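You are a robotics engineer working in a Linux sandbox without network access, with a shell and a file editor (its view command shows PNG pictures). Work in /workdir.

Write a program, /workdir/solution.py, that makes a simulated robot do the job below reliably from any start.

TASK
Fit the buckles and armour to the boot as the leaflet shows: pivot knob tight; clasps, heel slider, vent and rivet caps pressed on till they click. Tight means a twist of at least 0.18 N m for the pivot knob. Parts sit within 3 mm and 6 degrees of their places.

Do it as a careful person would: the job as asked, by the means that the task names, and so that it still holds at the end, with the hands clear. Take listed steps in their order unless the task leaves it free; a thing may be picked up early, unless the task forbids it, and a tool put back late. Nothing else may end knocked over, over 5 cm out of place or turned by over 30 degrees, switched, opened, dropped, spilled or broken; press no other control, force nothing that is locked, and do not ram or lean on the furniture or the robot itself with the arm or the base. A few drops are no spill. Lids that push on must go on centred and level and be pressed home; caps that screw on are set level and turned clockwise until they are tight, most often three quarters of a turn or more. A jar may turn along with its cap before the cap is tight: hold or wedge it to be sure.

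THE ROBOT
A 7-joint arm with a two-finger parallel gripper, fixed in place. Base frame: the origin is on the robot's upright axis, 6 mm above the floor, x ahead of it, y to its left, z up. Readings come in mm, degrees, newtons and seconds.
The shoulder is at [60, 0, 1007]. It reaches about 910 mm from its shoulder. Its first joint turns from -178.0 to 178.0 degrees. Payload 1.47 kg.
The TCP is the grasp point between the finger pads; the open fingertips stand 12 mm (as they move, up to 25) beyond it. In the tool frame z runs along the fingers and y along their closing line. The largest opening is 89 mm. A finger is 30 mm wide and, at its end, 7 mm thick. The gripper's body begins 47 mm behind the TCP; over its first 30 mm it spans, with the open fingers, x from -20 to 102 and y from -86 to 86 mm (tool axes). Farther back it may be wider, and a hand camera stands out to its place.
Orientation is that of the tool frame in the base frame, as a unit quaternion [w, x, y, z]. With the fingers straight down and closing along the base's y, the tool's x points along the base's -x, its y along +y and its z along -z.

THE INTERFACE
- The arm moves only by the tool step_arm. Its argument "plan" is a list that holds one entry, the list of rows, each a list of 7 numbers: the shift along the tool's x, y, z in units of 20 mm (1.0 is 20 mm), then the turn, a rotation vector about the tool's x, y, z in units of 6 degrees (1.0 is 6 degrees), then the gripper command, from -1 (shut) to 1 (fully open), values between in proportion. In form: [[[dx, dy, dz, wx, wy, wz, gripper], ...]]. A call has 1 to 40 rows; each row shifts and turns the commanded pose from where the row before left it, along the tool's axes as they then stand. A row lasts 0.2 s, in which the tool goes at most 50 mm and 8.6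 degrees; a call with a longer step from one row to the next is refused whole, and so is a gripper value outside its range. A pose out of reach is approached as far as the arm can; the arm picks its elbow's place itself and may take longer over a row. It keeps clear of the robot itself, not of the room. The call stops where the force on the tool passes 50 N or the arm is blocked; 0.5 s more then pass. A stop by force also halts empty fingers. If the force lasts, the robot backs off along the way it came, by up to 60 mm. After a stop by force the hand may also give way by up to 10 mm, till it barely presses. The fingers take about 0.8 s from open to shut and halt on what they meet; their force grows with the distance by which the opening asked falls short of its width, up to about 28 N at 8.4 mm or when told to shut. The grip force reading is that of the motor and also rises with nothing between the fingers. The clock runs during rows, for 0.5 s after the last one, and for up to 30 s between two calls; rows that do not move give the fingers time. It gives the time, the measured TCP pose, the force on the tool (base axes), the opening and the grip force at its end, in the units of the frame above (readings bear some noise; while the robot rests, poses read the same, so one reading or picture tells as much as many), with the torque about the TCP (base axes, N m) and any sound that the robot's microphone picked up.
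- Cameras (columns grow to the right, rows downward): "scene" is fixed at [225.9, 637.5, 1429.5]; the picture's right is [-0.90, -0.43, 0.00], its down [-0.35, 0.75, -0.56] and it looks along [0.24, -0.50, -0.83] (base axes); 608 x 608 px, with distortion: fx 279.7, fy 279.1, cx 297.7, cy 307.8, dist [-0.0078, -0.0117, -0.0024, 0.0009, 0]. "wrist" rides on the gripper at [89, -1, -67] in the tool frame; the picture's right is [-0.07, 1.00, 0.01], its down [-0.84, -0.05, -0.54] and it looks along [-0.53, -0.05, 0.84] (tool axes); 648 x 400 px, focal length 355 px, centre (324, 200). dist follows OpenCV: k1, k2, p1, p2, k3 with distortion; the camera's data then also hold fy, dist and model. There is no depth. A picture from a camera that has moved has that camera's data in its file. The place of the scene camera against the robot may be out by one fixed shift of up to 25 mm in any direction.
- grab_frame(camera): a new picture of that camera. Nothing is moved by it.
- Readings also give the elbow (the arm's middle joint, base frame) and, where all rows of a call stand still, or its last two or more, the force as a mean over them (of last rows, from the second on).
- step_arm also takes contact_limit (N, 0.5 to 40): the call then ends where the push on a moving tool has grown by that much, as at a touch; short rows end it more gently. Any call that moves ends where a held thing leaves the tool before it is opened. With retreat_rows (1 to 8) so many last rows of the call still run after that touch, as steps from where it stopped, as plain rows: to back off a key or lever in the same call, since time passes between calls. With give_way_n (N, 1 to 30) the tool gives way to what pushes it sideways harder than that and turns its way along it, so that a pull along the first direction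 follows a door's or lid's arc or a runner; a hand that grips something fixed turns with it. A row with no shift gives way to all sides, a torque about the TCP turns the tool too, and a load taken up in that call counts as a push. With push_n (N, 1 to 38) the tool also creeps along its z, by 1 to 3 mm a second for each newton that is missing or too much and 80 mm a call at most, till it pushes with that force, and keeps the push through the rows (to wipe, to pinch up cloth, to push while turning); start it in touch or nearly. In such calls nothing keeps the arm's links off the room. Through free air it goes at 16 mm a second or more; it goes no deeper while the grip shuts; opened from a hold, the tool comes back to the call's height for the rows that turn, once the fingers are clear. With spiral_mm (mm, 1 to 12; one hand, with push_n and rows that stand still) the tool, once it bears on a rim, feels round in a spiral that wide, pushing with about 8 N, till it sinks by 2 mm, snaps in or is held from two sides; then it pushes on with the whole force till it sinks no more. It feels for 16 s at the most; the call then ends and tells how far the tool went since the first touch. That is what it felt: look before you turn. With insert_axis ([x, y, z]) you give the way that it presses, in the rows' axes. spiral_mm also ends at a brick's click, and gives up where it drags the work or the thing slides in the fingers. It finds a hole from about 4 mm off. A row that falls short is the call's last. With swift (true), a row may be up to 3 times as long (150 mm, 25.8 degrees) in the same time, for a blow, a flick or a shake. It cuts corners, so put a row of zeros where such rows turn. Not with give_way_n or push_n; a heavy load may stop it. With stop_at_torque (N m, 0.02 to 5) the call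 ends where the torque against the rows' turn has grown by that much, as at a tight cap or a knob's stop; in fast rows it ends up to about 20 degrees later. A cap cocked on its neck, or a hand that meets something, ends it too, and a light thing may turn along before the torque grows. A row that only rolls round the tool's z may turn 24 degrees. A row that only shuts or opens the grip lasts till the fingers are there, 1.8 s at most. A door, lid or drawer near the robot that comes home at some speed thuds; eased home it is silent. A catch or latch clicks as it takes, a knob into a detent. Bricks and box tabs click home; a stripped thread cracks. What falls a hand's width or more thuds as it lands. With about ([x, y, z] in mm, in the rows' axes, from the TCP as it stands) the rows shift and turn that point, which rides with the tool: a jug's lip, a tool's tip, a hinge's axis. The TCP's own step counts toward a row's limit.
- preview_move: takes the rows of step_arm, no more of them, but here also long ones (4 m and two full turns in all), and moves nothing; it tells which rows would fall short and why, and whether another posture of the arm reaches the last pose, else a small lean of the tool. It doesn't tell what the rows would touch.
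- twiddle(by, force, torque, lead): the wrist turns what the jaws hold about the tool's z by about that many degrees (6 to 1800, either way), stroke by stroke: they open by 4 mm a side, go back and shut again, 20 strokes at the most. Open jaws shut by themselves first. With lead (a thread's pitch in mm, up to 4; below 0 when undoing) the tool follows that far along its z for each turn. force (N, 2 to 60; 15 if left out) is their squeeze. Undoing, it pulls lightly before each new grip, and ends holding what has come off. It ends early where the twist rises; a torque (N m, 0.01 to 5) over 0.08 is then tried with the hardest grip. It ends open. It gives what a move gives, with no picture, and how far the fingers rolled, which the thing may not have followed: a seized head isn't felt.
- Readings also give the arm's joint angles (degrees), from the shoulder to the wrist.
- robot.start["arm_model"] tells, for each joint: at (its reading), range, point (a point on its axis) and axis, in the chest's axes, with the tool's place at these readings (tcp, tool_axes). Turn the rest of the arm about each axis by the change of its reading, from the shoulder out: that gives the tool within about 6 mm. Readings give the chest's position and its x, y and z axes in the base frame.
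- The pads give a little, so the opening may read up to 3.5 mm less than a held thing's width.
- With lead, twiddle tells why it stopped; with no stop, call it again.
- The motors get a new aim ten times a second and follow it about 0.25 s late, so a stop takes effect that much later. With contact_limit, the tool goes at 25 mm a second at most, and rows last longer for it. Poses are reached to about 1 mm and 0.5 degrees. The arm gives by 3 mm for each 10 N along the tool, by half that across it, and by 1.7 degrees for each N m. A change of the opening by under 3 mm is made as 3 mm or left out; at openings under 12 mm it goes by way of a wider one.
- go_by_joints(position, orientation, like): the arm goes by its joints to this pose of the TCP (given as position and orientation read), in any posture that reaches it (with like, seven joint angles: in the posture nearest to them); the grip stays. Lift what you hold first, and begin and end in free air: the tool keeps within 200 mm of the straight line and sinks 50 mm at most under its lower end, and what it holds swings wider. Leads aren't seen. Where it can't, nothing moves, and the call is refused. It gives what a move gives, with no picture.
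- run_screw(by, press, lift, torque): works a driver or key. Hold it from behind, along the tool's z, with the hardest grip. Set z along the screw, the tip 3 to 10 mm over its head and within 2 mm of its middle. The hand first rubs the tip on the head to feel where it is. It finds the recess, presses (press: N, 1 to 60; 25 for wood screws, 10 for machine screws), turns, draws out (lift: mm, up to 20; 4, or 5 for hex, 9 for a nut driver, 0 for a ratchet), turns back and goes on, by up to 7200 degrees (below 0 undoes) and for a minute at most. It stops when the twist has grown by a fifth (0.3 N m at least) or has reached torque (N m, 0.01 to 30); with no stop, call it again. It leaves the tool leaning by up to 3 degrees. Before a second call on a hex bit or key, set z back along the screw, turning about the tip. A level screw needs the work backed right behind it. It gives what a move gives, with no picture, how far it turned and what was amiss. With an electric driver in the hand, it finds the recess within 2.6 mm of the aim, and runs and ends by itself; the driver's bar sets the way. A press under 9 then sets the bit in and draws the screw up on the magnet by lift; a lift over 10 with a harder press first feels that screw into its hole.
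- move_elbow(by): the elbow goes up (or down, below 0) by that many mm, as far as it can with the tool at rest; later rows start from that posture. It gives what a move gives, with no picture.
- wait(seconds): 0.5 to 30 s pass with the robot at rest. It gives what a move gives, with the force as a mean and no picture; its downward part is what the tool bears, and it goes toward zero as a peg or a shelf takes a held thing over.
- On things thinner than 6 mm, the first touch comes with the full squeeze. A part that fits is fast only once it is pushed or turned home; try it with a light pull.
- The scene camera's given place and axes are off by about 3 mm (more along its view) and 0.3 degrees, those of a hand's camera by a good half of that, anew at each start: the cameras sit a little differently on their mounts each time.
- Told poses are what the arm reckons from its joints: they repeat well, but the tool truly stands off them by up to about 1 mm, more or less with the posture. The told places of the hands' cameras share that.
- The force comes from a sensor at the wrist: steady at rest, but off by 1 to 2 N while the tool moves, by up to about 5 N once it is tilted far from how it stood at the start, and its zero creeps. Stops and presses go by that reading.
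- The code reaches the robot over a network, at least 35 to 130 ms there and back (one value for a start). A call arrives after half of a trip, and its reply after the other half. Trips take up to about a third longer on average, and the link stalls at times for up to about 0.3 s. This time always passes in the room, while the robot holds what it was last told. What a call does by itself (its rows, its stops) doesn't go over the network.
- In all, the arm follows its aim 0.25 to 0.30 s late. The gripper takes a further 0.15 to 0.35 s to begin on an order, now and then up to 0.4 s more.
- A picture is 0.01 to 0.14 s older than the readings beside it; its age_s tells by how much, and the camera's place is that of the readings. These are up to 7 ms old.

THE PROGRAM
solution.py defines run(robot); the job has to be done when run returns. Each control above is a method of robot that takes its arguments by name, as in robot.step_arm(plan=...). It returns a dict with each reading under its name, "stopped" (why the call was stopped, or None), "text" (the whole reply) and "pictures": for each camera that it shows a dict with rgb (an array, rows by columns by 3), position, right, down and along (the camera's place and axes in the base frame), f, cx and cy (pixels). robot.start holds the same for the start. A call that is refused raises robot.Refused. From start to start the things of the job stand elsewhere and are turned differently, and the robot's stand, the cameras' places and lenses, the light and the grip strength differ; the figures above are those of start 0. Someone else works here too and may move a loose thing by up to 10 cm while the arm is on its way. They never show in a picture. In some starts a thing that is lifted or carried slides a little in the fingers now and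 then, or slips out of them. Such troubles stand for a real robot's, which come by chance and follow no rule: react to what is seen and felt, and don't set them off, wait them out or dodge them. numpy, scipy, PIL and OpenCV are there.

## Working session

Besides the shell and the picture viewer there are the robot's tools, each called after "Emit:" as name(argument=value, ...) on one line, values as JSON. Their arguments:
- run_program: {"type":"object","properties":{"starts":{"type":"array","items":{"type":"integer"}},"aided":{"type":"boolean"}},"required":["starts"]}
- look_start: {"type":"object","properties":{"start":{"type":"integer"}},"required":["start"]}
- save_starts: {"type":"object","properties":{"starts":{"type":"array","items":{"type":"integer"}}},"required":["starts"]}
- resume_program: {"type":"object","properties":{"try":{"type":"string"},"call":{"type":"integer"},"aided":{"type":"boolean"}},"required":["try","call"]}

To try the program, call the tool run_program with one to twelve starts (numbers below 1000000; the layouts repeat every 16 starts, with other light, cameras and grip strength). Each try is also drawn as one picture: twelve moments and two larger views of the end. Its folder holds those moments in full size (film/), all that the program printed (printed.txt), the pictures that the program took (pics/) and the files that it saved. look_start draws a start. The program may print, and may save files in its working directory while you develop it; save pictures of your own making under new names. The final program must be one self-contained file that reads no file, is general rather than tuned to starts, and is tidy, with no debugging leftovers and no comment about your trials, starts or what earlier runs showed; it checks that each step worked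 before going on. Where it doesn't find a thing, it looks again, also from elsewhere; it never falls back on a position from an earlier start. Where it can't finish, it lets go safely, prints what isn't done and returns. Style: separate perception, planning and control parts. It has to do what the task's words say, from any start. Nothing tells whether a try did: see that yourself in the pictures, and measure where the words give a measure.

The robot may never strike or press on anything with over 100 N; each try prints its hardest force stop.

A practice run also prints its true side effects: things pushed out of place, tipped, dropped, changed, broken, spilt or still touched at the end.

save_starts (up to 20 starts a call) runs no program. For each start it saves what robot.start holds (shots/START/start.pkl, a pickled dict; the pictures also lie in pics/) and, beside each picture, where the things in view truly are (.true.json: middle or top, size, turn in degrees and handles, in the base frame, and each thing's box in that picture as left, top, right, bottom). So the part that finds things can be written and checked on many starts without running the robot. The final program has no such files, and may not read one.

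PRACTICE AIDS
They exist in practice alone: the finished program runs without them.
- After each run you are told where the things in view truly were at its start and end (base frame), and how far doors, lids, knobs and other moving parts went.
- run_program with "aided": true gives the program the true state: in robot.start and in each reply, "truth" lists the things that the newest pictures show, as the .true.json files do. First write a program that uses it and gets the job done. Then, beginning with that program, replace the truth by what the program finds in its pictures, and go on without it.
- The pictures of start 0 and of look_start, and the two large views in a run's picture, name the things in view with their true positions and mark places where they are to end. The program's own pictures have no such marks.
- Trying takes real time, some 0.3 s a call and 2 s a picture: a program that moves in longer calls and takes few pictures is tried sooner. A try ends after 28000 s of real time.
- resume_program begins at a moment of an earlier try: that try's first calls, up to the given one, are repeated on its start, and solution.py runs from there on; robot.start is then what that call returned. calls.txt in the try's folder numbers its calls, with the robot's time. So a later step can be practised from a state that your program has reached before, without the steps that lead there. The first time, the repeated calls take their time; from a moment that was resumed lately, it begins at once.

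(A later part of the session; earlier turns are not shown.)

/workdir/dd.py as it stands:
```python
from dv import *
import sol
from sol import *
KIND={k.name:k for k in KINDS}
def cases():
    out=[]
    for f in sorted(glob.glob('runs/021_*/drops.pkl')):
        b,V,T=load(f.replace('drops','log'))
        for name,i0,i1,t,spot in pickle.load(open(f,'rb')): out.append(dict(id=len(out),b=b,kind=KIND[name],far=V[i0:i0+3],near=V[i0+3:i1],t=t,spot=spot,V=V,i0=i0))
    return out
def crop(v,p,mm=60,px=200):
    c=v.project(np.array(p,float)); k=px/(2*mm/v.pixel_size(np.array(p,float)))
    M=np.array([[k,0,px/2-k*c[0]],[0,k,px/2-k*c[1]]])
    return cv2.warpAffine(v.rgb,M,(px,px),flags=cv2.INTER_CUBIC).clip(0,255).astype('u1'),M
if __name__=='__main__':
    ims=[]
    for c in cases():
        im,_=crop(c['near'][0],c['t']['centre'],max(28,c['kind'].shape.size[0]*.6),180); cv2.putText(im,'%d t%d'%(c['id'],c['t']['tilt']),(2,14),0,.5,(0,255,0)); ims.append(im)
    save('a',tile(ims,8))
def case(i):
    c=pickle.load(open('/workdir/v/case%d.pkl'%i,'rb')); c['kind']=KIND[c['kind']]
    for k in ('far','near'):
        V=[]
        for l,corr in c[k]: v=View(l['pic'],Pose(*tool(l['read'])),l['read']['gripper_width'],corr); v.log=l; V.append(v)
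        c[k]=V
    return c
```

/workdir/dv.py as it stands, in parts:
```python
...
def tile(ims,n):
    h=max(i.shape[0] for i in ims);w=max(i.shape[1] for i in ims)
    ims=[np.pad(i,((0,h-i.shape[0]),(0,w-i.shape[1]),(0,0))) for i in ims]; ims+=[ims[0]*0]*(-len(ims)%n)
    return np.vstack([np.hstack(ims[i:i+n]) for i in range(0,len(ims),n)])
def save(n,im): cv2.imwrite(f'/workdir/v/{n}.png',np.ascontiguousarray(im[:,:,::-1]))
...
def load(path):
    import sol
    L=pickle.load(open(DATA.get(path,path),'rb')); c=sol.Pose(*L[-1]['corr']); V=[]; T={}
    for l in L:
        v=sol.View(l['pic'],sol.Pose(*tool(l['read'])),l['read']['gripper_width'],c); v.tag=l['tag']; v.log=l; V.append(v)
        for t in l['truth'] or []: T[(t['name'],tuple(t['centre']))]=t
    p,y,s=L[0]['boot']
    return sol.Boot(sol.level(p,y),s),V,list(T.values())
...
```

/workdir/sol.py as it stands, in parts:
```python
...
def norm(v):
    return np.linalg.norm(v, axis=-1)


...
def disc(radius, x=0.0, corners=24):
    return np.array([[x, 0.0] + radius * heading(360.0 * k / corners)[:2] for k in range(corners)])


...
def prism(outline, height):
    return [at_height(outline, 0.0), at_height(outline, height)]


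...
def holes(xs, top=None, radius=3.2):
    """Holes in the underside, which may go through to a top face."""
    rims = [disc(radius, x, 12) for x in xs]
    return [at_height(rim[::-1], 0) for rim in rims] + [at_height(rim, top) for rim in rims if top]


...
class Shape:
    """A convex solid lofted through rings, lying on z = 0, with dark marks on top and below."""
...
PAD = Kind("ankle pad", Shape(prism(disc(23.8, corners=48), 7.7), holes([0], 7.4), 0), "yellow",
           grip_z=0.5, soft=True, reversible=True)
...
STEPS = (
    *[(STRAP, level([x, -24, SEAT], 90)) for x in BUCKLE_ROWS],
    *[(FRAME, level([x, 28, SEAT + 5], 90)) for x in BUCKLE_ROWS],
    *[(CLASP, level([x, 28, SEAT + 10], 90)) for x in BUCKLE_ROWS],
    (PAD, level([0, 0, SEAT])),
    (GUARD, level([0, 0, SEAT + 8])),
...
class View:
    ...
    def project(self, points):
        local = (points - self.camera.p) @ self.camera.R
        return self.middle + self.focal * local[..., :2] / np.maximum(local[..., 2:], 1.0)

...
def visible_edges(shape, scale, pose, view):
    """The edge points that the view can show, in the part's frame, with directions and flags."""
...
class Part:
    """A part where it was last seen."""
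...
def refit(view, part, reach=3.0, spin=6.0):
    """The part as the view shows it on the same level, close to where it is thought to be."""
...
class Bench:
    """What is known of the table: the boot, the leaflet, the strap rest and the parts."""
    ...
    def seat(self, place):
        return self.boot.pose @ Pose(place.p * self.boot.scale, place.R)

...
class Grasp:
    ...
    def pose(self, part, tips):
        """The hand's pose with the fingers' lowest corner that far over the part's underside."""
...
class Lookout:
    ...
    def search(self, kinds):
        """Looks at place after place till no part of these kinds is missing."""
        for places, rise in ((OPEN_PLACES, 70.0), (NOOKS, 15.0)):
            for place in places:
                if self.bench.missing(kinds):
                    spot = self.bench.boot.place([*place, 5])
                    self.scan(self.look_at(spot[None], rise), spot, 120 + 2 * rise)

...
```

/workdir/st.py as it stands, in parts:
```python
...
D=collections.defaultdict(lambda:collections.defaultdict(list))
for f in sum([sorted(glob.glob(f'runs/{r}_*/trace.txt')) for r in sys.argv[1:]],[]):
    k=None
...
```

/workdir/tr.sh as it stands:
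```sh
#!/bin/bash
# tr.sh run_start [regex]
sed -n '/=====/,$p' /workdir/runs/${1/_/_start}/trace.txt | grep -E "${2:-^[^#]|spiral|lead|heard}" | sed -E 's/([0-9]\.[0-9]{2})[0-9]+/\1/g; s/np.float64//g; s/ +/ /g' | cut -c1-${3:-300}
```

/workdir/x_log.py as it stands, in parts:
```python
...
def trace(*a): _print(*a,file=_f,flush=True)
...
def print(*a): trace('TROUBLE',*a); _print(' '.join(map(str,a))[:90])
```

```bash
cd /workdir && ./tr.sh 023_11 '^[^#]|spiral|lead|heard|left the' 210 | head -170
```

```text
===== ratchet strap
near 0.87 [0.89 0.44 0. ] [strap 0.87 t0 [-421, -156, 15] T d1.4 t0]
grip 0.09 27.9 tips 0.1
hover 0.89 [-16.67 -0. 25.1 ] 0.75 T [-1.5 -0.5 1.3] tilt 0
drift [0.02 0.12] 1
gap [ 0.65 -0.53 -2.31]
#68 set_on/push 3 {'push_n': 10.0, 'spiral_mm': 3} [414.4, 421.7, 904.5] F [4.3, 5.5, 6.8] w 19.6 28.3 [55, 18, -6, 105, 3, 56, 7] the tool went since the first touch: [-0.6, -1.6, -0.2]
gap [-0.68 0.58 -2.21]
#69 set_on/push 3 {'push_n': 10.0, 'spiral_mm': 3} [415.3, 422.9, 904.3] F [0.1, -2.1, 7.8] w 19.6 27.8 [53, 20, -4, 101, 3, 60, 6] the tool went since the first touch: [0.8, 1.0, -0.4]
gap [ 0.78 0.24 -2.01]
TROUBLE ratchet strap: it does not go over its pins
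strays examine [-115. -147. 4.] [strap 0.78 t3 [-115, -147, 4] A T d0.9 t0] 9s
settled [strap 0.83 t0 [-115, -147, 3] T d0.4 t0]
near 0.86 [ 0.62 -0.14 0. ] [strap 0.86 t0 [-115, -146, 3] T d0.7 t0]
grip 0.09 27.6 tips 1.6
hover 0.6 [17.42 0. 26.76] -1.94 T [ 1. -0.1 -2.1] tilt 2
drift [0.03 0.05] 2
gap [-0.61 0.06 0.34]
gap [-0.61 0.06 0.34]
gap [-0.61 0.06 0.34]
check 0.87 [ 0.57 0.26 -0. ] -0.04 T [ 1. 0.5 -1.1] tilt 0
===== ratchet strap
near 0.86 [0.76 0.26 0. ] [strap 0.86 t0 [-468, -167, 15] T d1.5 t0]
grip 0.09 27.9 tips 0.1
hover 0.9 [-17.57 0. 25.27] 1.22 T [-0.5 -0.1 1.2] tilt 0
drift [-0.02 0.07] 3
gap [ 0.36 -0.13 -0.82]
gap [ 0.36 -0.13 -0.82]
gap [ 0.36 -0.13 -0.82]
check 0.9 [-0.39 -0.25 0. ] 0.06 T [ 0.3 -0.6 -1.1] tilt 0
===== ratchet strap
near 0.87 [0.79 0.36 0. ] [strap 0.87 t0 [-374, -145, 15] T d1.6 t0]
grip 0.09 27.7 tips -0.7
hover 0.82 [-17.06 -0. 24.37] 0.93 T [-0.9 -0.2 1.9] tilt 0
drift [ 0.11 -0.01] 4
gap [ 0.22 -0.38 -2.44]
#144 set_on/push 3 {'push_n': 10.0, 'spiral_mm': 3} [488.6, 334.7, 903.8] F [0.2, 0.1, 0.5] w 19.6 28.0 [48, 18, -11, 106, 4, 57, -5] the tool went since the first touch: [-0.5, -1.0, 0.0] | stopped in row 3: i
gap [-0.52 0.18 -2.24]
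#145 set_on/push 3 {'push_n': 10.0, 'spiral_mm': 3} [488.2, 334.8, 903.8] F [0.4, -0.1, 0.6] w 19.6 28.2 [47, 17, -10, 107, 4, 56, -4] the tool went since the first touch: [-0.9, -0.4, 0.0] | stopped in row 3: 
gap [-0.76 -0.15 -2.24]
TROUBLE ratchet strap: it does not go over its pins
strays examine [-116. -161. 5.] [strap 0.81 t2 [-115, -161, 3] A T d0.7 t0] 8s
settled [strap 0.83 t0 [-115, -162, 3] T d0.5 t0]
near 0.87 [0.69 0. 0. ] [strap 0.87 t0 [-115, -161, 3] T d1.2 t0]
grip 0.09 27.9 tips 1.9
hover 0.63 [17.2 0. 26.91] 1.01 T [ 0.9 -0.1 0.5] tilt 1
drift [-0.02 0.15] 5
gap [-0.32 0.11 0.2 ]
gap [-0.32 0.11 0.2 ]
gap [-0.32 0.11 0.2 ]
check 0.91 [-0.28 0.19 0. ] -0.25 T [-0.2 0.5 -1.1] tilt 0
===== buckle frame
near 0.81 [-0.1 -0.15 0. ] [frame 0.81 t0 [-430, -18, 6] T d0.5 t0]
grip 0.22 27.7 tips 2.4
hover 0.58 [-0.41 -0. 27.43] -0.59 T [-0. -0.5 -0.6] tilt 0
drift [0.17 0.11] 6
gap [-0.26 0.46 -3.97]
#199 set_on/push 3 {'push_n': 10.0, 'spiral_mm': 3} [445.0, 448.8, 910.3] F [0.0, -0.1, 1.1] w 27.2 28.1 [49, 27, 0, 90, 0, 64, 10] the tool went since the first touch: [-0.3, 0.7, -3.6] | stopped in row 3: it 
gap [-0.05 -0.41 -0.27]
gap [-0.05 -0.41 -0.27]
check 0.78 [ 0.38 -0.04 -0.01] -0.15 T [-0. 0.3 -1.4] tilt 0
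===== buckle frame
move fetch [frame 0.90 t0 [-363, -34, 6] T d0.6 t0] y90+0 t-12 l0 a0 w62 c21 0s
near 0.73 [-0.25 -0.51 0. ] [frame 0.73 t0 [-362, -35, 6] T d0.1 t0]
grip 0.06 28.2 tips 1.5
near 0.85 [-0.04 -0.4 0. ] [frame 0.85 t0 [-419, -10, 6] T d0.3 t0]
grip 0.22 27.9 tips 2.3
#234 go/follow 7 [273.0, 587.5, 958.7] F [0.0, 0.1, -0.2] w 0.0 22.3 [75, 32, -7, 74, 4, 74, 19] heard: thud | stopped in row 7: the held thing left the tool
TROUBLE buckle frame: it slipped out of the fingers
strays hunt [-418. -10. 55.] [frame 0.74 t176 [-393, 15, 5] A T d1.1 t180] [frame 0.65 t156 [-216, 27, 138] A T d4.8 t0] [frame 0.44 t178 [-244, 29, 134] A] 14s
strays examine [-393. 15. 5.] [frame 0.86 t179 [-393, 15, 5] A T d1.1 t180] 5s
settled [frame 0.86 t179 [-393, 15, 5] A T d1.1 t180]
strays examine [-393. 15. 5.] [frame 0.81 t178 [-393, 15, 5] A T d1.0 t180] 5s
settled [frame 0.81 t178 [-393, 15, 5] A T d1.0 t180]
move fetch [frame 0.81 t178 [-393, 15, 5] A T d1.0 t180] y0+0 t-30 l0 a18 w26 c21 0s
near 0.69 [ 0.31 -0.47 0.01] [frame 0.69 t178 [-392, 15, 5] A T d0.8 t180]
grip 0.22 28.0 tips 2.1
strays examine [-420. -65. 30.] 5s
strays hunt [-420. -65. 55.] 11s
strays hunt [-430. -150. 60.] [frame 0.44 t89 [-417, -64, 28] A T d1.4 t90] 12s
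strays examine [-417. -64. 28.] [frame 0.46 t89 [-417, -65, 30] A T d0.5 t90] 5s
settled [frame 0.46 t89 [-417, -65, 30] A T d0.5 t90]
strays examine [-417. -65. 30.] [frame 0.45 t90 [-417, -65, 30] A T d0.4 t90] 5s
settled [frame 0.45 t90 [-417, -65, 30] A T d0.4 t90]
move fetch [frame 0.45 t90 [-417, -65, 30] A T d0.4 t90] y270+0 t-30 l0 a3 w26 c19 0s
near 0.25 [0.58 0.24 0.01] [frame 0.25 t89 [-417, -64, 30] A T d1.0 t90]
TROUBLE buckle frame: it is no longer where it was
strays examine [-417. -65. 30.] [frame 0.45 t89 [-417, -65, 30] A T d0.9 t90] 5s
settled [frame 0.45 t89 [-417, -65, 30] A T d0.9 t90]
move fetch [frame 0.45 t89 [-417, -65, 30] A T d0.9 t90] y90+0 t52 l0 a-3 w26 c14 0s
near 0.49 [ 0.04 -0.14 -0. ] [frame 0.49 t89 [-417, -65, 30] A T d0.9 t90]
grip 0.22 28.0 tips -0.5
strays examine [-420. -9. 15.] [frame 0.73 t173 [-417, -10, 5] A] 5s
settled [frame 0.73 t173 [-417, -10, 5] A]
move fetch [frame 0.73 t173 [-417, -10, 5] A] y0+0 t-30 l0 a0 w26 c26 0s
near 0.5 [ 0.16 0.18 -0.03] [frame 0.50 t173 [-417, -9, 5] A]
grip 0.22 28.0 tips 2.2
strays examine [-406. -50. 30.] 5s
strays hunt [-406. -50. 55.] [frame 0.56 t2 [-222, 27, 136] A T d5.0 t0] 13s
strays examine [-222. 27. 136.] 2s
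strays hunt [-430. 20. 60.] [frame 0.43 t90 [-404, -50, 28] A T d2.2 t90] 13s
strays examine [-404. -50. 28.] [frame 0.45 t90 [-405, -49, 30] A T d0.8 t90] 5s
settled [frame 0.45 t90 [-405, -49, 30] A T d0.8 t90]
strays examine [-405. -49. 30.] [frame 0.46 t90 [-405, -49, 30] A T d0.6 t90] 5s
settled [frame 0.46 t90 [-405, -49, 30] A T d0.6 t90]
move fetch [frame 0.46 t90 [-405, -49, 30] A T d0.6 t90] y270+0 t12 l0 a3 w26 c14 1s
near 0.65 [ 0.4 0.29 -0. ] [frame 0.65 t90 [-405, -49, 30] A T d0.4 t90]
grip 0.22 28.0 tips 1.1
strays examine [-419. -50. 23.] [frame 0.80 t1 [-428, -54, 4] A T d1.7 t0] 5s
settled [frame 0.86 t0 [-428, -54, 6] T d0.9 t0]
near 0.78 [ 0.44 -0.26 0. ] [frame 0.78 t0 [-427, -53, 6] T d0.7 t0]
grip 0.22 27.4 tips 1.6
hover 0.55 [-0.47 -0. 26.62] -0.16 T [-0.6 -0. 0.1] tilt 0
drift [-0.14 0.16] 7
gap [ 0.66 -0.59 -3.37]
#440 set_on/push 3 {'push_n': 10.0, 'spiral_mm': 3} [482.2, 404.4, 910.0] F [1.4, 4.8, 3.8] w 27.2 28.0 [51, 25, -9, 94, 4, 62, 1] the tool went since the first touch: [-0.1, -0.6, 0.1]
gap [ 0.01 0.03 -0.77]
gap [ 0.01 0.03 -0.77]
check 0.75 [-0.15 0.24 0. ] 0.1 T [-0.9 -0.3 -1.4] tilt 0
===== buckle frame
near 0.86 [-0.18 -0.46 0. ] [frame 0.86 t0 [-486, -34, 6] T d0.4 t0]
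grip 0.22 28.0 tips 1.8
hover 0.57 [ 0.4 -0. 26.82] 0.48 T [ 0.3 0.3 -0.4] tilt 0
drift [-0.46 0.31] 8
gap [ 0.23 0.22 -3.77]
#462 set_on/push 3 {'push_n': 10.0, 'spiral_mm': 3} [518.0, 360.3, 910.2] F [-0.2, -0.1, 1.1] w 27.2 27.9 [45, 25, -8, 94, 4, 62, -4] the tool went since the first touch: [-0.4, 0.6, -3.1] | stopped in row 3: i
gap [ 0.15 -0.76 -0.77]
gap [ 0.15 -0.76 -0.77]
check 0.71 [ 0.06 -0.23 -0. ] -0.11 T [-0.3 -1. -1.4] tilt 0
===== buckle clasp
near 0.67 [0.57 0.52 0. ] [clasp 0.67 t0 [-285, -166, 8] T d1.4 t0]
grip 0.29 27.7 tips 8.6
hover 0.36 [-0.03 -0. 33.73] -0.31 T [-0.3 -0.4 -0.6] tilt 1
drift [0.17 0.12] 8
#485 set_on/push 3 {'push_n': 38.0, 'spiral_mm': 3} [444.6, 447.5, 921.5] F [-1.4, -2.0, 0.8] w 18.5 28.0 [48, 24, 1, 93, 1, 62, 8] the tool went since the first touch: [-0.3, -0.9, -1.8] | heard: snap | stoppe
gap [-0.82 0.33 0.25]
===== buckle clasp
move fetch [clasp 0.68 t0 [-23, -161, 8] T d1.8 t0] y90+0 t-30 l0 a0 w54 c12 1s
near 0.05 [ 6.41 -2.87 0. ] [clasp 0.05 t0 [-17, -158, 8]]
TROUBLE buckle clasp: it is no longer where it was
near 0.69 [0.71 0.5 0. ] [clasp 0.69 t0 [-63, -135, 8] T d2.4 t0]
grip 0.29 28.2 tips 8.9
hover 0.28 [-0.6 -0. 33.93] -1.37 T [-0.8 -0.2 -2.1] tilt 0
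drift [0.05 0.42] 9
#516 set_on/push 3 {'push_n': 38.0, 'spiral_mm': 3} [481.7, 403.8, 921.3] F [1.2, 1.4, -0.1] w 18.5 28.2 [42, 23, 2, 95, 1, 61, 3] the tool went since the first touch: [-0.7, -0.9, -1.4] | heard: snap | stopped
gap [-1.09 -0.09 0.65]
===== buckle clasp
move fetch [clasp 0.61 t0 [-232, -94, 8] T d0.9 t0] y180+0 t-30 l0 a16 w18 c20 1s
near 0.53 [0.81 0.4 0. ] [clasp 0.53 t0 [-232, -94, 8] T d1.4 t0]
grip 0.29 27.8 tips 1.4
near 0.66 [ 0.16 -2.67 0. ] [clasp 0.66 t0 [-280, -161, 8] T d0.7 t0]
grip 0.29 27.9 tips 8.5
hover 0.34 [-0.23 -0. 33.52] -0.97 T [-0.6 -0.4 -0.3] tilt 1
drift [-0.5 0.51] 10
#557 set_on/push 3 {'push_n': 38.0, 'spiral_mm': 3} [518.6, 360.5, 921.7] F [-0.3, -0.3, 0.2] w 18.5 27.5 [37, 23, 2, 95, -1, 61, -1] the tool went since the first touch: [-0.3, 0.2, -1.7] | heard: snap | stopp
gap [ 0.13 -0.73 -0.15]
===== ankle pad
near 0.84 [-0.43 0.51 0. ] [e pad 0.84 t0 [177, -174, 4] T d1.1 t0]
grip -0.88 2.4 tips 0.9
hover 0.65 [-0.4 -0. 23.63] -0.16 T [-0.4 0. -0.6] tilt 1
drift [-0.23 0.42] 11
gap [ 0.09 0.03 -0.28]
gap [ 0.09 0.03 -0.28]
gap [ 0.09 0.03 -0.28]
check 0.51 [2.31 0.25 0. ] 0.0 T [ 0.1 0.1 -0.6] tilt 0
second 0.63 [-0.1 -0.77 2.04] 5.3
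TROUBLE ankle pad: it is not home on its seat
strays hunt [-74. -36. 55.] [e pad 0.63 t2 [1, 2, 125] A T d2.7 t0] 2s
strays examine [ 1. 2. 125.] [e pad 0.57 t4 [0, 0, 128] A T d2.0 t0] 1s
settled [e pad 0.57 t4 [0, 0, 128] A T d2.0 t0]
```

```bash
cd /workdir && sed -i 's/| cut -c1-/| uniq | cut -c1-/' tr.sh; ./tr.sh 023_11 '^[^#]|lead|heard|left the' 190 | sed -n '/===== ankle pad/,$p' | tail -n +11 | grep -v -E '^(settled|drift)' | head -90
```

```text
strays examine [ 1. 2. 125.] [e pad 0.57 t4 [0, 0, 128] A T d2.0 t0] 1s
strays examine [ 0. -0. 128.] [e pad 0.54 t2 [0, 0, 128] A T d1.8 t0] 1s
move fetch [e pad 0.54 t2 [0, 0, 128] A T d1.8 t0] y0+0 t0 l0 a0 w51 c15 0s
near 0.45 [ 1.24 -0.01 0.05] [e pad 0.45 t2 [1, 1, 128] A T d2.2 t0]
grip -1.18 1.8 tips 0.4
strays examine [217. 4. 5.] [e pad 0.79 t4 [217, 4, 3] A T d2.3 t0] 1s
near 0.85 [-0.39 0.01 0. ] [e pad 0.85 t0 [217, 4, 4] T d1.1 t0]
grip -0.08 5.6 tips 0.9
hover 0.55 [-0.01 -0. 23.42] -0.24 T [-0.6 -0. -0.9] tilt 1
gap [ 0.2 0.34 -0.39]
check 0.41 [ 3.13 0.47 -0. ] 0.0 T [ 0.1 0.1 -0.6] tilt 0
second 0.69 [ 0.33 -0.68 2.59] 5.5
TROUBLE ankle pad: it is not home on its seat
strays hunt [-74. -36. 55.] [e pad 0.56 t1 [1, 0, 126] A T d1.5 t0] 2s
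strays examine [ 1. -0. 126.] [e pad 0.58 t3 [0, 0, 128] A T d1.8 t0] 1s
strays examine [ 0. -0. 128.] [e pad 0.54 t5 [1, 0, 128] A T d1.8 t0] 1s
move fetch [e pad 0.54 t5 [1, 0, 128] A T d1.8 t0] y345+0 t0 l0 a0 w51 c20 0s
near 0.43 [1.45 0.02 0.08] [e pad 0.43 t5 [2, 1, 128] A T d2.5 t0]
grip 0.52 5.2 tips 1.4
strays examine [217. 4. 7.] [e pad 0.81 t4 [216, 3, 2] A T d2.7 t0] 1s
near 0.8 [-0.55 0.35 0. ] [e pad 0.80 t0 [216, 3, 4] T d1.0 t0]
grip 0.52 5.4 tips 0.8
#720 go/follow 7 [726.2, 71.0, 960.0] F [-0.2, 0.0, -0.3] w 49.6 0.0 [8, 44, -2, 54, 2, 81, 5] heard: thud | stopped in row 7: the held thing left the tool
TROUBLE ankle pad: it slipped out of the fingers
strays hunt [216. 2. 55.] [e pad 0.89 t2 [218, 31, 3] A T d1.9 t180] 2s
strays examine [218. 31. 3.] [e pad 0.78 t5 [218, 30, 3] A T d2.0 t180] 1s
near 0.86 [-0.31 -0.14 0. ] [e pad 0.86 t0 [218, 30, 4] T d0.9 t180]
grip -0.08 4.8 tips 1.0
hover 0.59 [ 0.13 -0. 23.42] -0.33 T [-0.1 0.1 -1.4] tilt 180
gap [ 0.55 -0.33 -0.19]
check 0.41 [ 2.89 -0.12 0. ] 0.0 T [ 0.1 0.1 -0.6] tilt 180
second 0.67 [ 0.38 -0.24 2.52] 5.9
TROUBLE ankle pad: it is not home on its seat
strays hunt [-74. -36. 55.] [e pad 0.56 t1 [1, 0, 126] A T d1.0 t180] 2s
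strays examine [ 1. -0. 126.] [e pad 0.57 t6 [0, 0, 128] A T d1.5 t180] 1s
strays examine [ 0. 0. 128.] [e pad 0.53 t4 [0, 0, 128] A T d1.9 t180] 1s
move fetch [e pad 0.53 t4 [0, 0, 128] A T d1.9 t180] y345+0 t0 l0 a0 w51 c20 0s
near 0.48 [ 1.75 -0.05 0.1 ] [e pad 0.48 t4 [1, 1, 128] A T d2.9 t180]
grip -0.08 5.1 tips 1.5
strays examine [217. 5. 7.] [e pad 0.79 t5 [216, 4, 3] A T d2.0 t180] 1s
near 0.82 [-0.39 0.42 0. ] [e pad 0.82 t0 [216, 4, 4] T d0.9 t180]
grip 0.52 4.6 tips 1.2
hover 0.57 [-0.05 0. 23.73] -0.3 T [-0.6 0.2 -0.8] tilt 179
gap [-0.11 -0.13 -0.29]
check 0.53 [ 2.17 0.07 -0.01] 0.0 T [-0.9 0.1 -0.6] tilt 180
===== ankle guard
near 0.85 [-0.03 0.15 0. ] [guard 0.85 t0 [189, -85, 5] T d0.5 t0]
grip -0.0 27.6 tips 2.2
hover 0.48 [ 0.12 0. 23.92] 1.17 T [-0.7 1.1 1.1] tilt 2
gap [ 0.18 -0.28 -1.14]
check 0.78 [-0.26 -0.1 0. ] -0.04 T [ 0. 0.6 -1.3] tilt 0
===== pivot knob
near 0.8 [-0.76 0.13 0. ] [ knob 0.80 t0 [261, -115, 7] T d1.0 t0]
grip 0.06 27.7 tips 4.6
hover 0.76 [ 0.02 0. 29.43] -0.53 T [ 0.5 -0.8 -0.6] tilt 0
gap [ 0.58 -0.26 -6.66]
#873 tighten/twist 0 {'by': 720, 'force': 20, 'torque': 0.26, 'lead': 1.0} [573.1, 247.5, 927.1] F [-0.2, -0.1, -0.3] w 44.5 0.1 [18, 21, 9, 96, -3, 63, 2] fingers rolled: 720.0 | strokes: 6
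#875 tighten/twist 0 {'by': 720, 'force': 20, 'torque': 0.26, 'lead': 1.0} [574.5, 248.1, 926.2] F [-0.1, 0.3, -0.3] w 44.5 0.0 [17, 22, 10, 95, -4, 64, 3] fingers rolled: 720.0 | strokes: 6
#877 tighten/twist 0 {'by': 720, 'force': 20, 'torque': 0.26, 'lead': 1.0} [573.5, 248.8, 923.8] F [-0.1, 0.0, -0.2] w 43.7 0.0 [21, 22, 6, 96, -2, 63, 40] fingers rolled: 628.0 | strokes: 6
check 0.75 [-0.96 -0.03 0.01] 0.0 T [-0.9 0.3 -0.8] tilt 0
===== air vent
move fetch [ vent 0.71 t0 [128, -29, 7] T d1.2 t0] y90+0 t52 l0 a-8 w41 c4 7s
near 0.64 [-0.33 -0.35 0. ] [ vent 0.64 t0 [128, -29, 7] T d0.9 t0]
grip 0.02 27.5 tips 0.7
near 0.7 [-0. -0.13 0. ] [ vent 0.70 t0 [217, -36, 7] T d0.7 t0]
grip -0.18 27.8 tips 1.9
hover 0.76 [ 0.06 -0. 26.83] -0.41 T [-0.4 -0.4 -0.4] tilt 0
#919 set_on/push 3 {'push_n': 38.0, 'spiral_mm': 3} [562.9, 153.6, 904.9] F [1.2, 0.8, -1.6] w 28.0 28.1 [8, 14, 10, 111, -2, 55, -22] the tool went since the first touch: [-0.5, -0.1, -1.3]
gap [ 0.2 0.03 -0.89]
===== heel slider
move fetch [lider 0.69 t0 [157, 65, 7] T d1.0 t0] y270+0 t-30 l0 a9 w49 c7 2s
near 0.6 [-1.28 0.95 0. ] [lider 0.60 t0 [155, 64, 7] T d0.8 t0]
grip 0.25 27.8 tips 1.7
near 0.6 [-1.2 -0.34 0. ] [lider 0.60 t0 [217, -38, 7] T d0.6 t0]
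grip -0.01 27.6 tips 1.5
hover 0.64 [ 0.16 0. 26.12] 0.63 T [ 0.7 -0.2 -0.6] tilt 0
#958 set_on/push 3 {'push_n': 38.0, 'spiral_mm': 3} [643.7, 213.8, 903.9] F [-0.3, -0.2, 1.4] w 32.5 28.4 [19, 32, 2, 83, -1, 64, -19] the tool went since the first touch: [-0.9, -0.7, -5.0]
gap [-1.27 -0.31 -0.59]
===== toe slider
near 0.85 [-0.19 0.12 0. ] [lider 0.85 t0 [334, -127, 6] T d0.9 t0]
grip -0.16 27.9 tips 2.0
#974 go/follow 8 [484.3, 76.5, 959.0] F [-0.4, 0.0, 0.1] w 0.0 22.4 [-4, -7, 14, 126, 2, 61, -31] heard: thud | stopped in row 8: the held thing left the tool
TROUBLE toe slider: it slipped out of the fingers
#975 go/follow 1 [484.6, 76.6, 959.3] F [-0.1, 0.1, 0.1] w 0.0 22.9 [-4, -7, 14, 126, 2, 61, -31] heard: thud, thud
strays hunt [ 68. -165. 55.] 5s
strays hunt [ 40. -70. 60.] 5s
strays hunt [ 220. -160. 60.] 5s
strays hunt [230. -0. 60.] 4s
strays hunt [-170. -130. 60.] 6s
strays hunt [20. 90. 60.] [lider 0.42 t30 [60, -71, 126] A] 6s
```

```bash
cd /workdir && ./tr.sh 023_13 '^[^#]|lead|heard|left the' 190 | sed -n '/===== ankle pad/,$p' | grep -v -E '^(settled|drift)' | head -60;  ./tr.sh 023_12 . 260 | sed -n '/===== toe/,+16p'
```

```text
===== ankle pad
near 0.85 [-0.83 -0.35 0. ] [e pad 0.85 t0 [210, -216, 4] T d1.1 t0]
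grip -0.24 6.1 tips 1.2
hover 0.71 [ 0.29 0. 24.2 ] 0.05 T [-0.2 0.1 -1.3] tilt 0
gap [-0.09 -0.01 -0.33]
check 0.52 [2.96 0.72 0.01] 0.0 T [ 0.4 0.1 -0.7] tilt 0
second 0.74 [ 0.07 -0.44 2.1 ] 5.0
TROUBLE ankle pad: it is not home on its seat
strays hunt [ 54. -54. 60.] [e pad 0.60 t2 [1, -1, 128] A T d1.5 t0] 2s
strays examine [ 1. -1. 128.] [e pad 0.60 t2 [0, 0, 128] A T d1.2 t0] 1s
strays examine [ 0. -0. 128.] [e pad 0.63 t3 [0, 0, 128] A T d1.4 t0] 1s
move fetch [e pad 0.63 t3 [0, 0, 128] A T d1.4 t0] y90+0 t0 l0 a0 w47 c16 0s
near 0.33 [-0.08 0.33 -0.02] [e pad 0.33 t3 [0, 0, 128] A T d1.4 t0]
grip 0.36 8.0 tips 0.9
strays examine [-139. -175. 6.] [e pad 0.68 t5 [-139, -175, 2] A T d3.0 t0] 1s
near 0.7 [-0.61 0.23 0. ] [e pad 0.70 t0 [-139, -174, 4] T d1.3 t0]
grip -0.24 4.7 tips 0.5
hover 0.59 [-0.59 -0. 23.71] 0.74 T [-0. -0. -0.3] tilt 1
gap [-0.11 0.01 -0.73]
check 0.47 [ 3.22 0.48 -0.01] 0.0 T [ 0.4 0.1 -0.7] tilt 0
second 0.76 [ 0.49 -0.65 2.2 ] 1.6
TROUBLE ankle pad: it is not home on its seat
strays hunt [ 53. -54. 60.] [e pad 0.56 t2 [1, 0, 128] A T d1.6 t0] 2s
strays examine [ 1. -0. 128.] [e pad 0.66 t2 [1, 0, 128] A T d1.6 t0] 1s
strays examine [ 1. 0. 128.] [e pad 0.61 t3 [1, 0, 128] A T d1.2 t0] 1s
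move fetch [e pad 0.61 t3 [1, 0, 128] A T d1.2 t0] y345+0 t0 l0 a0 w47 c17 0s
near 0.59 [ 0.89 -0.37 0.05] [e pad 0.59 t3 [2, 0, 128] A T d1.7 t0]
grip 0.36 7.8 tips 0.8
strays examine [-140. -174. 6.] [e pad 0.66 t5 [-140, -175, 2] A T d3.3 t0] 1s
near 0.75 [1.2 0.49 0. ] [e pad 0.75 t0 [-140, -175, 4] T d1.4 t0]
grip -0.54 4.1 tips 1.2
#525 go/follow 7 [279.2, 323.6, 911.6] F [-0.6, -0.2, -0.5] w 46.8 2.5 [46, -11, 10, 138, 2, 53, -51] stopped in row 7: the held thing left the tool
TROUBLE ankle pad: it slipped out of the fingers
strays examine [-140. -174. 4.] [e pad 0.67 t5 [-140, -174, 2] A T d3.0 t0] 1s
near 0.71 [-0.32 0.39 0. ] [e pad 0.71 t0 [-140, -174, 4] T d1.4 t0]
grip -0.94 2.6 tips 0.9
hover 0.75 [ 0.23 -0. 24.1 ] 0.12 T [ 0.5 -0.2 -0.4] tilt 1
gap [-0.03 0.36 -0.23]
check 0.55 [2.73 0.79 0.01] 0.0 T [-0.5 0.5 -1.7] tilt 0
second 0.76 [-0.15 -0.89 2.25] 4.4
TROUBLE ankle pad: it is not home on its seat
strays hunt [ 54. -53. 60.] [e pad 0.60 t1 [1, -1, 128] A T d1.1 t0] 2s
strays examine [ 1. -1. 128.] [e pad 0.57 t2 [1, -1, 128] A T d0.8 t0] 1s
strays examine [ 1. -1. 128.] [e pad 0.61 t5 [1, -1, 128] A T d0.9 t0] 1s
move fetch [e pad 0.61 t5 [1, -1, 128] A T d0.9 t0] y345+0 t0 l0 a0 w47 c19 0s
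near 0.47 [ 0.92 -0.42 0.06] [e pad 0.47 t5 [1, 0, 128] A T d1.8 t0]
grip -0.54 4.7 tips 0.8
#604 go/follow 3 [506.2, 321.8, 937.2] F [-0.8, -0.1, 0.2] w 45.5 0.0 [35, 17, 1, 101, 0, 62, 51] stopped in row 3: the held thing left the tool
TROUBLE ankle pad: it slipped out of the fingers
strays hunt [ 2. 0. 60.] [e pad 0.65 t5 [0, 0, 128] A T d1.9 t0] 2s
strays examine [ 0. -0. 128.] [e pad 0.63 t3 [0, -1, 128] A T d1.6 t0] 1s
strays examine [ 0. -1. 128.] [e pad 0.59 t3 [0, 0, 128] A T d1.2 t0] 1s
move fetch [e pad 0.59 t3 [0, 0, 128] A T d1.2 t0] y90+0 t0 l0 a0 w47 c16 0s
near 0.34 [-0.11 -0.31 0.02] [e pad 0.34 t3 [0, -1, 128] A T d1.3 t0]
grip 0.36 8.0 tips 0.8
strays examine [-140. -175. 5.] [e pad 0.63 t5 [-140, -175, 3] A T d2.6 t0] 1s
near 0.66 [-0.54 -0.17 0. ] [e pad 0.66 t0 [-140, -175, 4] T d1.4 t0]
grip 0.36 8.5 tips 0.8
hover 0.68 [ 0.07 -0. 23.8 ] -0.67 T [ 0.6 -0.4 -1.9] tilt 0
gap [ 0.31 -0.15 -15.03]
===== toe slider
#421 go/follow 3 [568.2, 376.8, 944.4] F [-0.1, 0.0, 0.7] w 38.3 0.0 [175, -61, -99, 71, -60, 91, 13] 
#422 go/follow 15 [374.5, 478.5, 942.6] F [0.1, -0.1, 0.5] w 38.3 0.1 [176, -56, -91, 98, -60, 79, 27] out of reach, approached as far as the arm can: row 6 (row 6: joint 1 at its end (1 is at the shoulder); short by 8.0 mm and 1.0 degrees)
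TROUBLE toe slider: the arm fell short
#423 go/follow 1 [374.8, 478.7, 943.4] F [0.0, 0.0, 0.7] w 38.3 0.1 [176, -56, -91, 98, -60, 79, 26] 
#424 go/follow 8 [373.1, 479.9, 944.5] F [-0.1, 0.0, 0.7] w 38.3 0.0 [175, -54, -93, 98, -58, 77, 26] out of reach, approached as far as the arm can: row 1 (row 1: joint 1 at its end (1 is at the shoulder); short by 34.0 mm and 2.0 degrees)
TROUBLE toe slider: the arm fell short
#425 go/follow 1 [372.9, 480.0, 944.6] F [0.0, 0.2, 0.6] w 38.3 0.1 [175, -54, -93, 98, -58, 77, 26] 
#426 go/follow 8 [371.1, 480.6, 945.3] F [0.0, 0.1, 0.6] w 38.3 0.1 [175, -54, -92, 99, -58, 77, 26] out of reach, approached as far as the arm can: row 1 (row 1: joint 1 at its end (1 is at the shoulder); short by 33.0 mm and 2.0 degrees)
TROUBLE toe slider: the arm fell short
#427 go/follow 1 [371.0, 480.6, 945.3] F [0.2, 0.1, 0.5] w 38.3 0.0 [175, -54, -92, 99, -58, 77, 26] 
#428 go/follow 8 [370.3, 481.9, 946.3] F [0.0, 0.0, 0.5] w 38.3 0.1 [176, -53, -92, 98, -58, 77, 26] out of reach, approached as far as the arm can: row 1 (row 1: joint 1 at its end (1 is at the shoulder); short by 33.0 mm and 2.0 degrees)
TROUBLE toe slider: the arm fell short
#429 go/follow 1 [370.2, 482.0, 946.3] F [0.1, -0.1, 0.5] w 38.3 0.0 [176, -53, -92, 98, -58, 77, 26] 
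#430 go/follow 8 [360.6, 485.6, 949.4] F [-0.2, 0.2, 0.6] w 38.3 0.0 [175, -57, -88, 99, -62, 80, 29] out of reach, approached as far as the arm can: row 1 (row 1: joint 1 at its end (1 is at the shoulder); short by 25.0 mm and 2.0 degrees)
TROUBLE toe slider: the arm fell short
#431 go/follow 1 [361.0, 485.5, 949.3] F [0.1, 0.1, 0.5] w 38.3 0.1 [175, -57, -89, 99, -62, 80, 29] 
```

```bash
cd /workdir && ./tr.sh 023_12 . 170 | sed -n '/===== heel/,/===== toe/p' | grep -v pic | head -30; ./tr.sh 023_13 . 230 | grep -A22 'gap \[ 0.31 -0.15 -15' | head -30; ./tr.sh 023_13 . 100 | grep -B1 'check 0.52 \[2.96'; ./tr.sh 023_11 . 100 | grep -B1 -E 'check 0.41 \[ 3.13';  ./tr.sh 023_11 . 170 | grep -B4 '^#974 '
```

```text
===== heel slider
#397 go/follow 3 [503.9, 305.8, 942.7] F [-0.1, -0.1, 0.5] w 35.3 0.0 [32, 14, 3, 104, -1, 62, -16] 
#398 go/follow 6 [271.9, 315.3, 943.6] F [0.1, 0.0, 0.4] w 35.3 0.1 [42, -22, 14, 144, 6, 49, -3] 
#399 look_at/travel 0 [272.1, 316.0, 942.8] F [-0.2, 0.1, 0.5] w 35.3 0.1 [56, -21, 0, 144, 0, 49, 2] 
#401 set_opening/follow 1 [272.1, 316.0, 943.0] F [-0.1, 0.0, 0.5] w 49.1 0.0 [56, -21, 0, 144, 0, 49, 2] 
#402 go/follow 25 [300.0, 335.5, 942.9] F [0.1, -0.5, 0.4] w 49.1 0.1 [79, -10, -24, 131, -5, 58, -173] 
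#403 come_down/travel 0 [300.0, 336.0, 943.2] F [0.0, 0.0, 0.8] w 49.1 0.1 [73, -10, -18, 131, -3, 58, -174] 
#404 go/follow 6 [300.3, 336.1, 807.2] F [0.1, -0.1, 0.7] w 49.1 0.2 [152, -48, -95, 135, -60, 59, -134] 
near 0.71 [0.44 0.35 0. ] [lider 0.71 t0 [-113, -163, 7] T d0.8 t0]
#406 go/follow 1 [300.1, 336.6, 787.7] F [-0.1, 0.2, 0.7] w 49.1 0.1 [154, -49, -99, 135, -63, 57, -133] 
#407 go/follow 6 {'contact_limit': 4.0} [300.5, 336.6, 765.2] F [0.0, 0.0, 0.7] w 49.1 0.0 [157, -50, -103, 135, -67, 55, -131] 
#408 feel/follow 9 {'contact_limit': 2.5} [300.8, 336.4, 759.8] F [0.1, -0.1, 0.9] w 49.1 0.0 [158, -51, -104, 135, -68, 54, -131] stopped in row 7: touch
#409 go/follow 1 [300.5, 336.2, 763.2] F [0.1, -0.2, 0.5] w 49.1 0.0 [157, -50, -104, 135, -67, 54, -131] 
#410 set_opening/follow 1 [300.5, 336.2, 763.1] F [0.2, -0.1, 0.5] w 30.8 28.0 [157, -50, -104, 135, -67, 54, -131] 
grip -0.01 28.0 tips 1.4
#411 go/follow 7 [300.1, 336.2, 943.2] F [0.2, 0.0, 0.1] w 30.8 27.4 [142, -47, -72, 128, -46, 76, -140] 
#412 go/follow 24 [553.1, 357.8, 942.0] F [0.0, 0.0, 0.5] w 30.8 28.1 [176, -44, -119, 80, -38, 78, 6] 
#414 go/follow 1 [553.3, 357.6, 943.1] F [-0.1, 0.0, 0.4] w 30.8 27.8 [176, -44, -119, 80, -38, 78, 6] 
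#415 go/follow 1 [553.0, 357.2, 930.6] F [0.1, -0.1, 0.5] w 30.8 27.6 [175, -44, -119, 82, -39, 76, 6] 
hover 0.65 [-0.28 0. 26.09] 0.23 T [0.1 0.2 0.7] tilt 0
drift [-0.05 0.34] 12
#417 go/follow 2 [569.2, 377.0, 920.1] F [0.0, 0.0, 0.5] w 30.8 27.7 [175, -63, -100, 72, -61, 90, 13] 
#418 feel/follow 37 {'contact_limit': 6.0} [569.0, 376.8, 892.8] F [-0.2, -0.1, 0.6] w 30.8 27.9 [174, -65, -101, 75, -63, 87, 14] stopped in row 31: touch
#419 set_on/push 3 {'push_n': 38.0, 'spiral_mm': 3} [568.4, 376.7, 889.0] F [-0.1, 0.6, -0.2] w 30.8 27.6 [173, -64, -101, 76, -63, 85, 15] the tool went since the first 
gap [-0.36 -0.19 -0.59]
#420 set_opening/follow 1 [569.5, 377.2, 889.4] F [0.0, 0.1, 0.6] w 38.3 0.0 [173, -65, -101, 76, -63, 86, 15] 
===== toe slider
gap [ 0.31 -0.15 -15.03]
#670 set_on/push 3 {'push_n': 10.0, 'spiral_mm': 3} [504.8, 325.6, 884.4] F [-2.3, -1.0, 1.7] w 48.8 9.2 [34, 21, 2, 104, -2, 56, 59] the tool went since the first touch: [-0.2, 2.2, -0.1] | stopped in row 3: the held thing left t
TROUBLE ankle pad: it slipped out of the fingers
#671 go/follow 3 [505.2, 327.0, 940.3] F [-1.0, -0.7, -0.5] w 47.5 5.3 [34, 18, 3, 99, -2, 64, 59] 
#672 go/follow 6 [280.8, 322.7, 939.0] F [-0.6, -0.1, 0.1] w 46.8 3.5 [43, -14, 12, 136, 3, 57, 55] stopped in row 6: the held thing left the tool
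TROUBLE ankle pad: it slipped out of the fingers
#673 go/follow 1 [280.7, 322.8, 938.9] F [-0.8, -0.5, 0.1] w 46.8 3.3 [43, -14, 12, 136, 3, 57, 55] 
#674 go/follow 1 [279.9, 323.6, 941.0] F [-0.9, -0.5, 0.5] w 46.8 3.2 [43, -14, 12, 136, 3, 58, 55] 
#675 come_down/travel 0 [280.1, 323.6, 940.8] F [-0.7, -0.3, 0.0] w 46.8 3.4 [53, -13, 2, 136, 0, 58, 57] 
#676 go/follow 6 [280.5, 323.0, 806.6] F [-0.7, -0.5, 0.2] w 46.8 3.3 [52, 2, 4, 145, 0, 33, 58] 
#677 feel/follow 14 {'contact_limit': 3.0} [280.4, 323.3, 765.8] F [-0.8, -0.2, 0.0] w 46.8 3.1 [52, 9, 4, 145, -1, 26, 58] 
#678 feel/follow 7 {'contact_limit': 3.0} [280.7, 323.9, 761.8] F [-1.4, -0.7, 0.8] w 46.4 2.9 [52, 10, 4, 145, -1, 25, 58] stopped in row 7: touch
#679 set_opening/follow 1 [280.2, 323.3, 761.9] F [-0.9, -0.4, 0.3] w 54.4 0.0 [52, 10, 4, 145, -1, 25, 58] 
#680 go/follow 7 [279.3, 322.5, 940.6] F [-0.8, -0.3, -0.1] w 54.4 0.1 [50, -14, 5, 136, 1, 58, 56] 
#681 go/follow 9 [282.9, 335.6, 950.0] F [-0.4, -0.1, -0.2] w 54.4 0.1 [56, -17, 0, 140, 0, 50, 1] 
#682 pic 144
#683 go/follow 16 [271.5, 339.6, 951.0] F [-0.7, -0.1, -0.2] w 54.4 0.0 [46, -8, 19, 128, -14, 66, 115] 
#684 look_at/travel 0 [271.1, 339.5, 951.2] F [-0.7, -0.2, -0.2] w 54.4 0.1 [71, -8, -5, 129, -17, 66, 119] 
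#685 pic 145
#686 go/follow 30 [268.3, 323.8, 950.3] F [-1.1, -0.4, 0.1] w 54.4 0.0 [89, -17, -34, 134, -2, 61, -98] 
#687 look_at/travel 0 [267.9, 323.6, 950.8] F [-0.5, -0.1, 0.1] w 54.4 0.1 [54, -14, -1, 134, 9, 62, -107] 
#688 pic 146
strays examine [-140. -175. 4.] [e pad 0.68 t6 [-139, -175, 2] A T d3.0 t0] 1s
#380 pic 73
check 0.52 [2.96 0.72 0.01] 0.0 T [ 0.4 0.1 -0.7] tilt 0
#653 pic 150
check 0.41 [ 3.13 0.47 -0. ] 0.0 T [ 0.1 0.1 -0.6] tilt 0
#971 go/follow 1 [702.7, -118.4, 772.1] F [-0.3, -0.1, 0.0] w 47.3 0.2 [-14, 49, 5, 78, -5, 54, -41] 
#972 set_opening/follow 1 [702.5, -118.4, 771.8] F [-0.1, -0.1, -0.1] w 29.1 27.9 [-14, 49, 5, 78, -5, 54, -41] 
grip -0.16 27.9 tips 2.0
#973 go/follow 7 [702.7, -117.4, 960.1] F [-0.2, -0.1, 0.0] w 29.1 28.3 [-14, 40, 6, 62, -4, 79, -41] 
#974 go/follow 8 [484.3, 76.5, 959.0] F [-0.4, 0.0, 0.1] w 0.0 22.4 [-4, -7, 14, 126, 2, 61, -31] heard: thud | stopped in row 8: the held thing left the tool
```

```bash
cd /workdir && cat > t27.py <<'EOF'
from dd import *
import sys
ims=[]
for r,i in (('023_start13',73),('023_start11',150)):
    b,V,T=load('runs/%s/log.pkl'%r); B=Bench(b); p=Part(PAD,B.seat(STEPS[9][1]),b.scale).on_pins
    for v in (V[i],V[i+1]):
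        im,M=crop(v,p.centre,40,420)
        pts=visible_edges(p.kind.shape,p.scale,p.pose,v)[0]
        for u in v.project(p.pose(pts))@M[:,:2].T+M[:,2]: cv2.circle(im,tuple(u.round().astype(int)),1,(0,255,255),-1)
        ims.append(im)
save('a',tile(ims,4))
EOF
python3 t27.py
```

```text
(no output)
```

View /workdir/v/a.png

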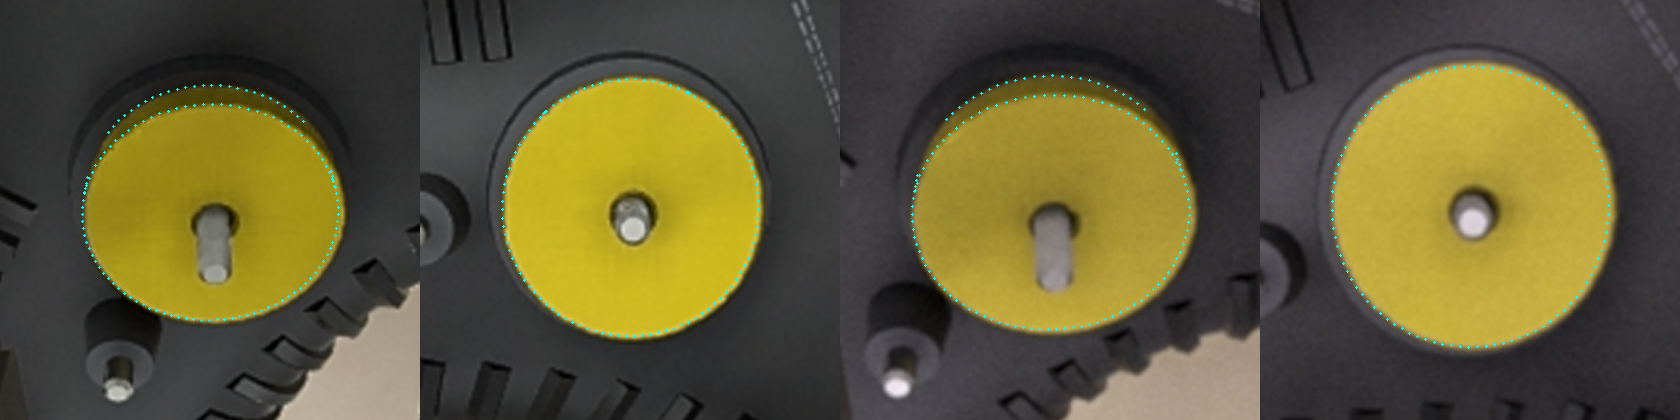

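```bash
cd /workdir && python3 - <<'EOF'
import pickle,re,glob,numpy as np
s=pickle.load(open('shots/5/start.pkl','rb')); m=s['arm_model']
print([j['range'] for j in (m['joints'] if isinstance(m,dict) else m)])
for f in sorted(glob.glob('runs/02[03]_*/trace.txt')):
    prev=None; out=[]
    for l in open(f):
        m=re.search(r'\[((?:-?\d+, ){6}-?\d+)\]',l)
        if not m: continue
        j=np.array(eval(m.group(1)))
        if prev is not None and abs(j[2])>62 and abs(prev[2])<=62: out.append('%s %s->%s'%(l.split()[0],prev.tolist(),j.tolist()))
        prev=j
    print(f[5:-10],len(out),' | '.join(out[:3]).replace(', ',','))
EOF
cat > t28.py <<'EOF'
from dd import *
import sys,re,collections
PAD.shape=Shape(prism(disc(24,corners=48),8.0),holes([0],7.7),0)
S=collections.defaultdict(list)
for d in sorted(glob.glob('runs/02[03]_*')):
    b,V,T=load(d+'/log.pkl'); B=Bench(b); n=-1
    for l in open(d+'/trace.txt'):
        if l.startswith('====='): n+=1
        if ' pic ' in l: i=int(l.split()[-1])
        if l.startswith('check') and STEPS[n][0].fastening!='pressed':
            k,pl=STEPS[n]; p=Part(k,B.seat(pl),b.scale).on_pins; v=V[i].halved; row=[]
            q=replace(p,kind=replace(k,shape=replace(p.kind.shape,shiny=True)))
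            for pp,r,s in ((p,0,0),(q,0,0),(q,2,4)):
                x=refit(v,pp,r,s); row+=[x.score,norm(x.centre-p.centre)]
            S[k.name].append(row)
for k,a in S.items(): a=np.array(a); print(k,len(a),' | '.join('s %.2f %.2f d %.1f %.1f'%(a[:,j].min(),np.median(a[:,j]),np.median(a[:,j+1]),a[:,j+1].max()) for j in (0,2,4)))
EOF
python3 t28.py
```

```text
ratchet strap 36 s 0.87 0.91 d 0.6 1.0 | s 0.87 0.91 d 0.6 1.0 | s 0.87 0.91 d 0.6 1.0
buckle frame 36 s 0.71 0.86 d 0.4 0.9 | s 0.67 0.84 d 0.4 1.0 | s 0.67 0.83 d 0.4 3.9
ankle pad 17 s 0.52 0.72 d 0.7 2.6 | s 0.48 0.59 d 0.8 3.3 | s 0.48 0.53 d 1.5 3.3
ankle guard 11 s 0.63 0.85 d 0.6 1.1 | s 0.60 0.82 d 0.6 1.1 | s 0.60 0.82 d 0.6 1.1
pivot knob 11 s 0.72 0.76 d 0.9 1.3 | s 0.96 0.98 d 0.7 1.0 | s 0.96 0.98 d 0.7 1.0
toe slider 9 s 0.76 0.87 d 0.4 0.6 | s 0.72 0.86 d 0.3 0.6 | s 0.72 0.86 d 0.3 0.6Traceback (most recent call last):
  File "<stdin>", line 3, in <module>
KeyError: 'joints'
```

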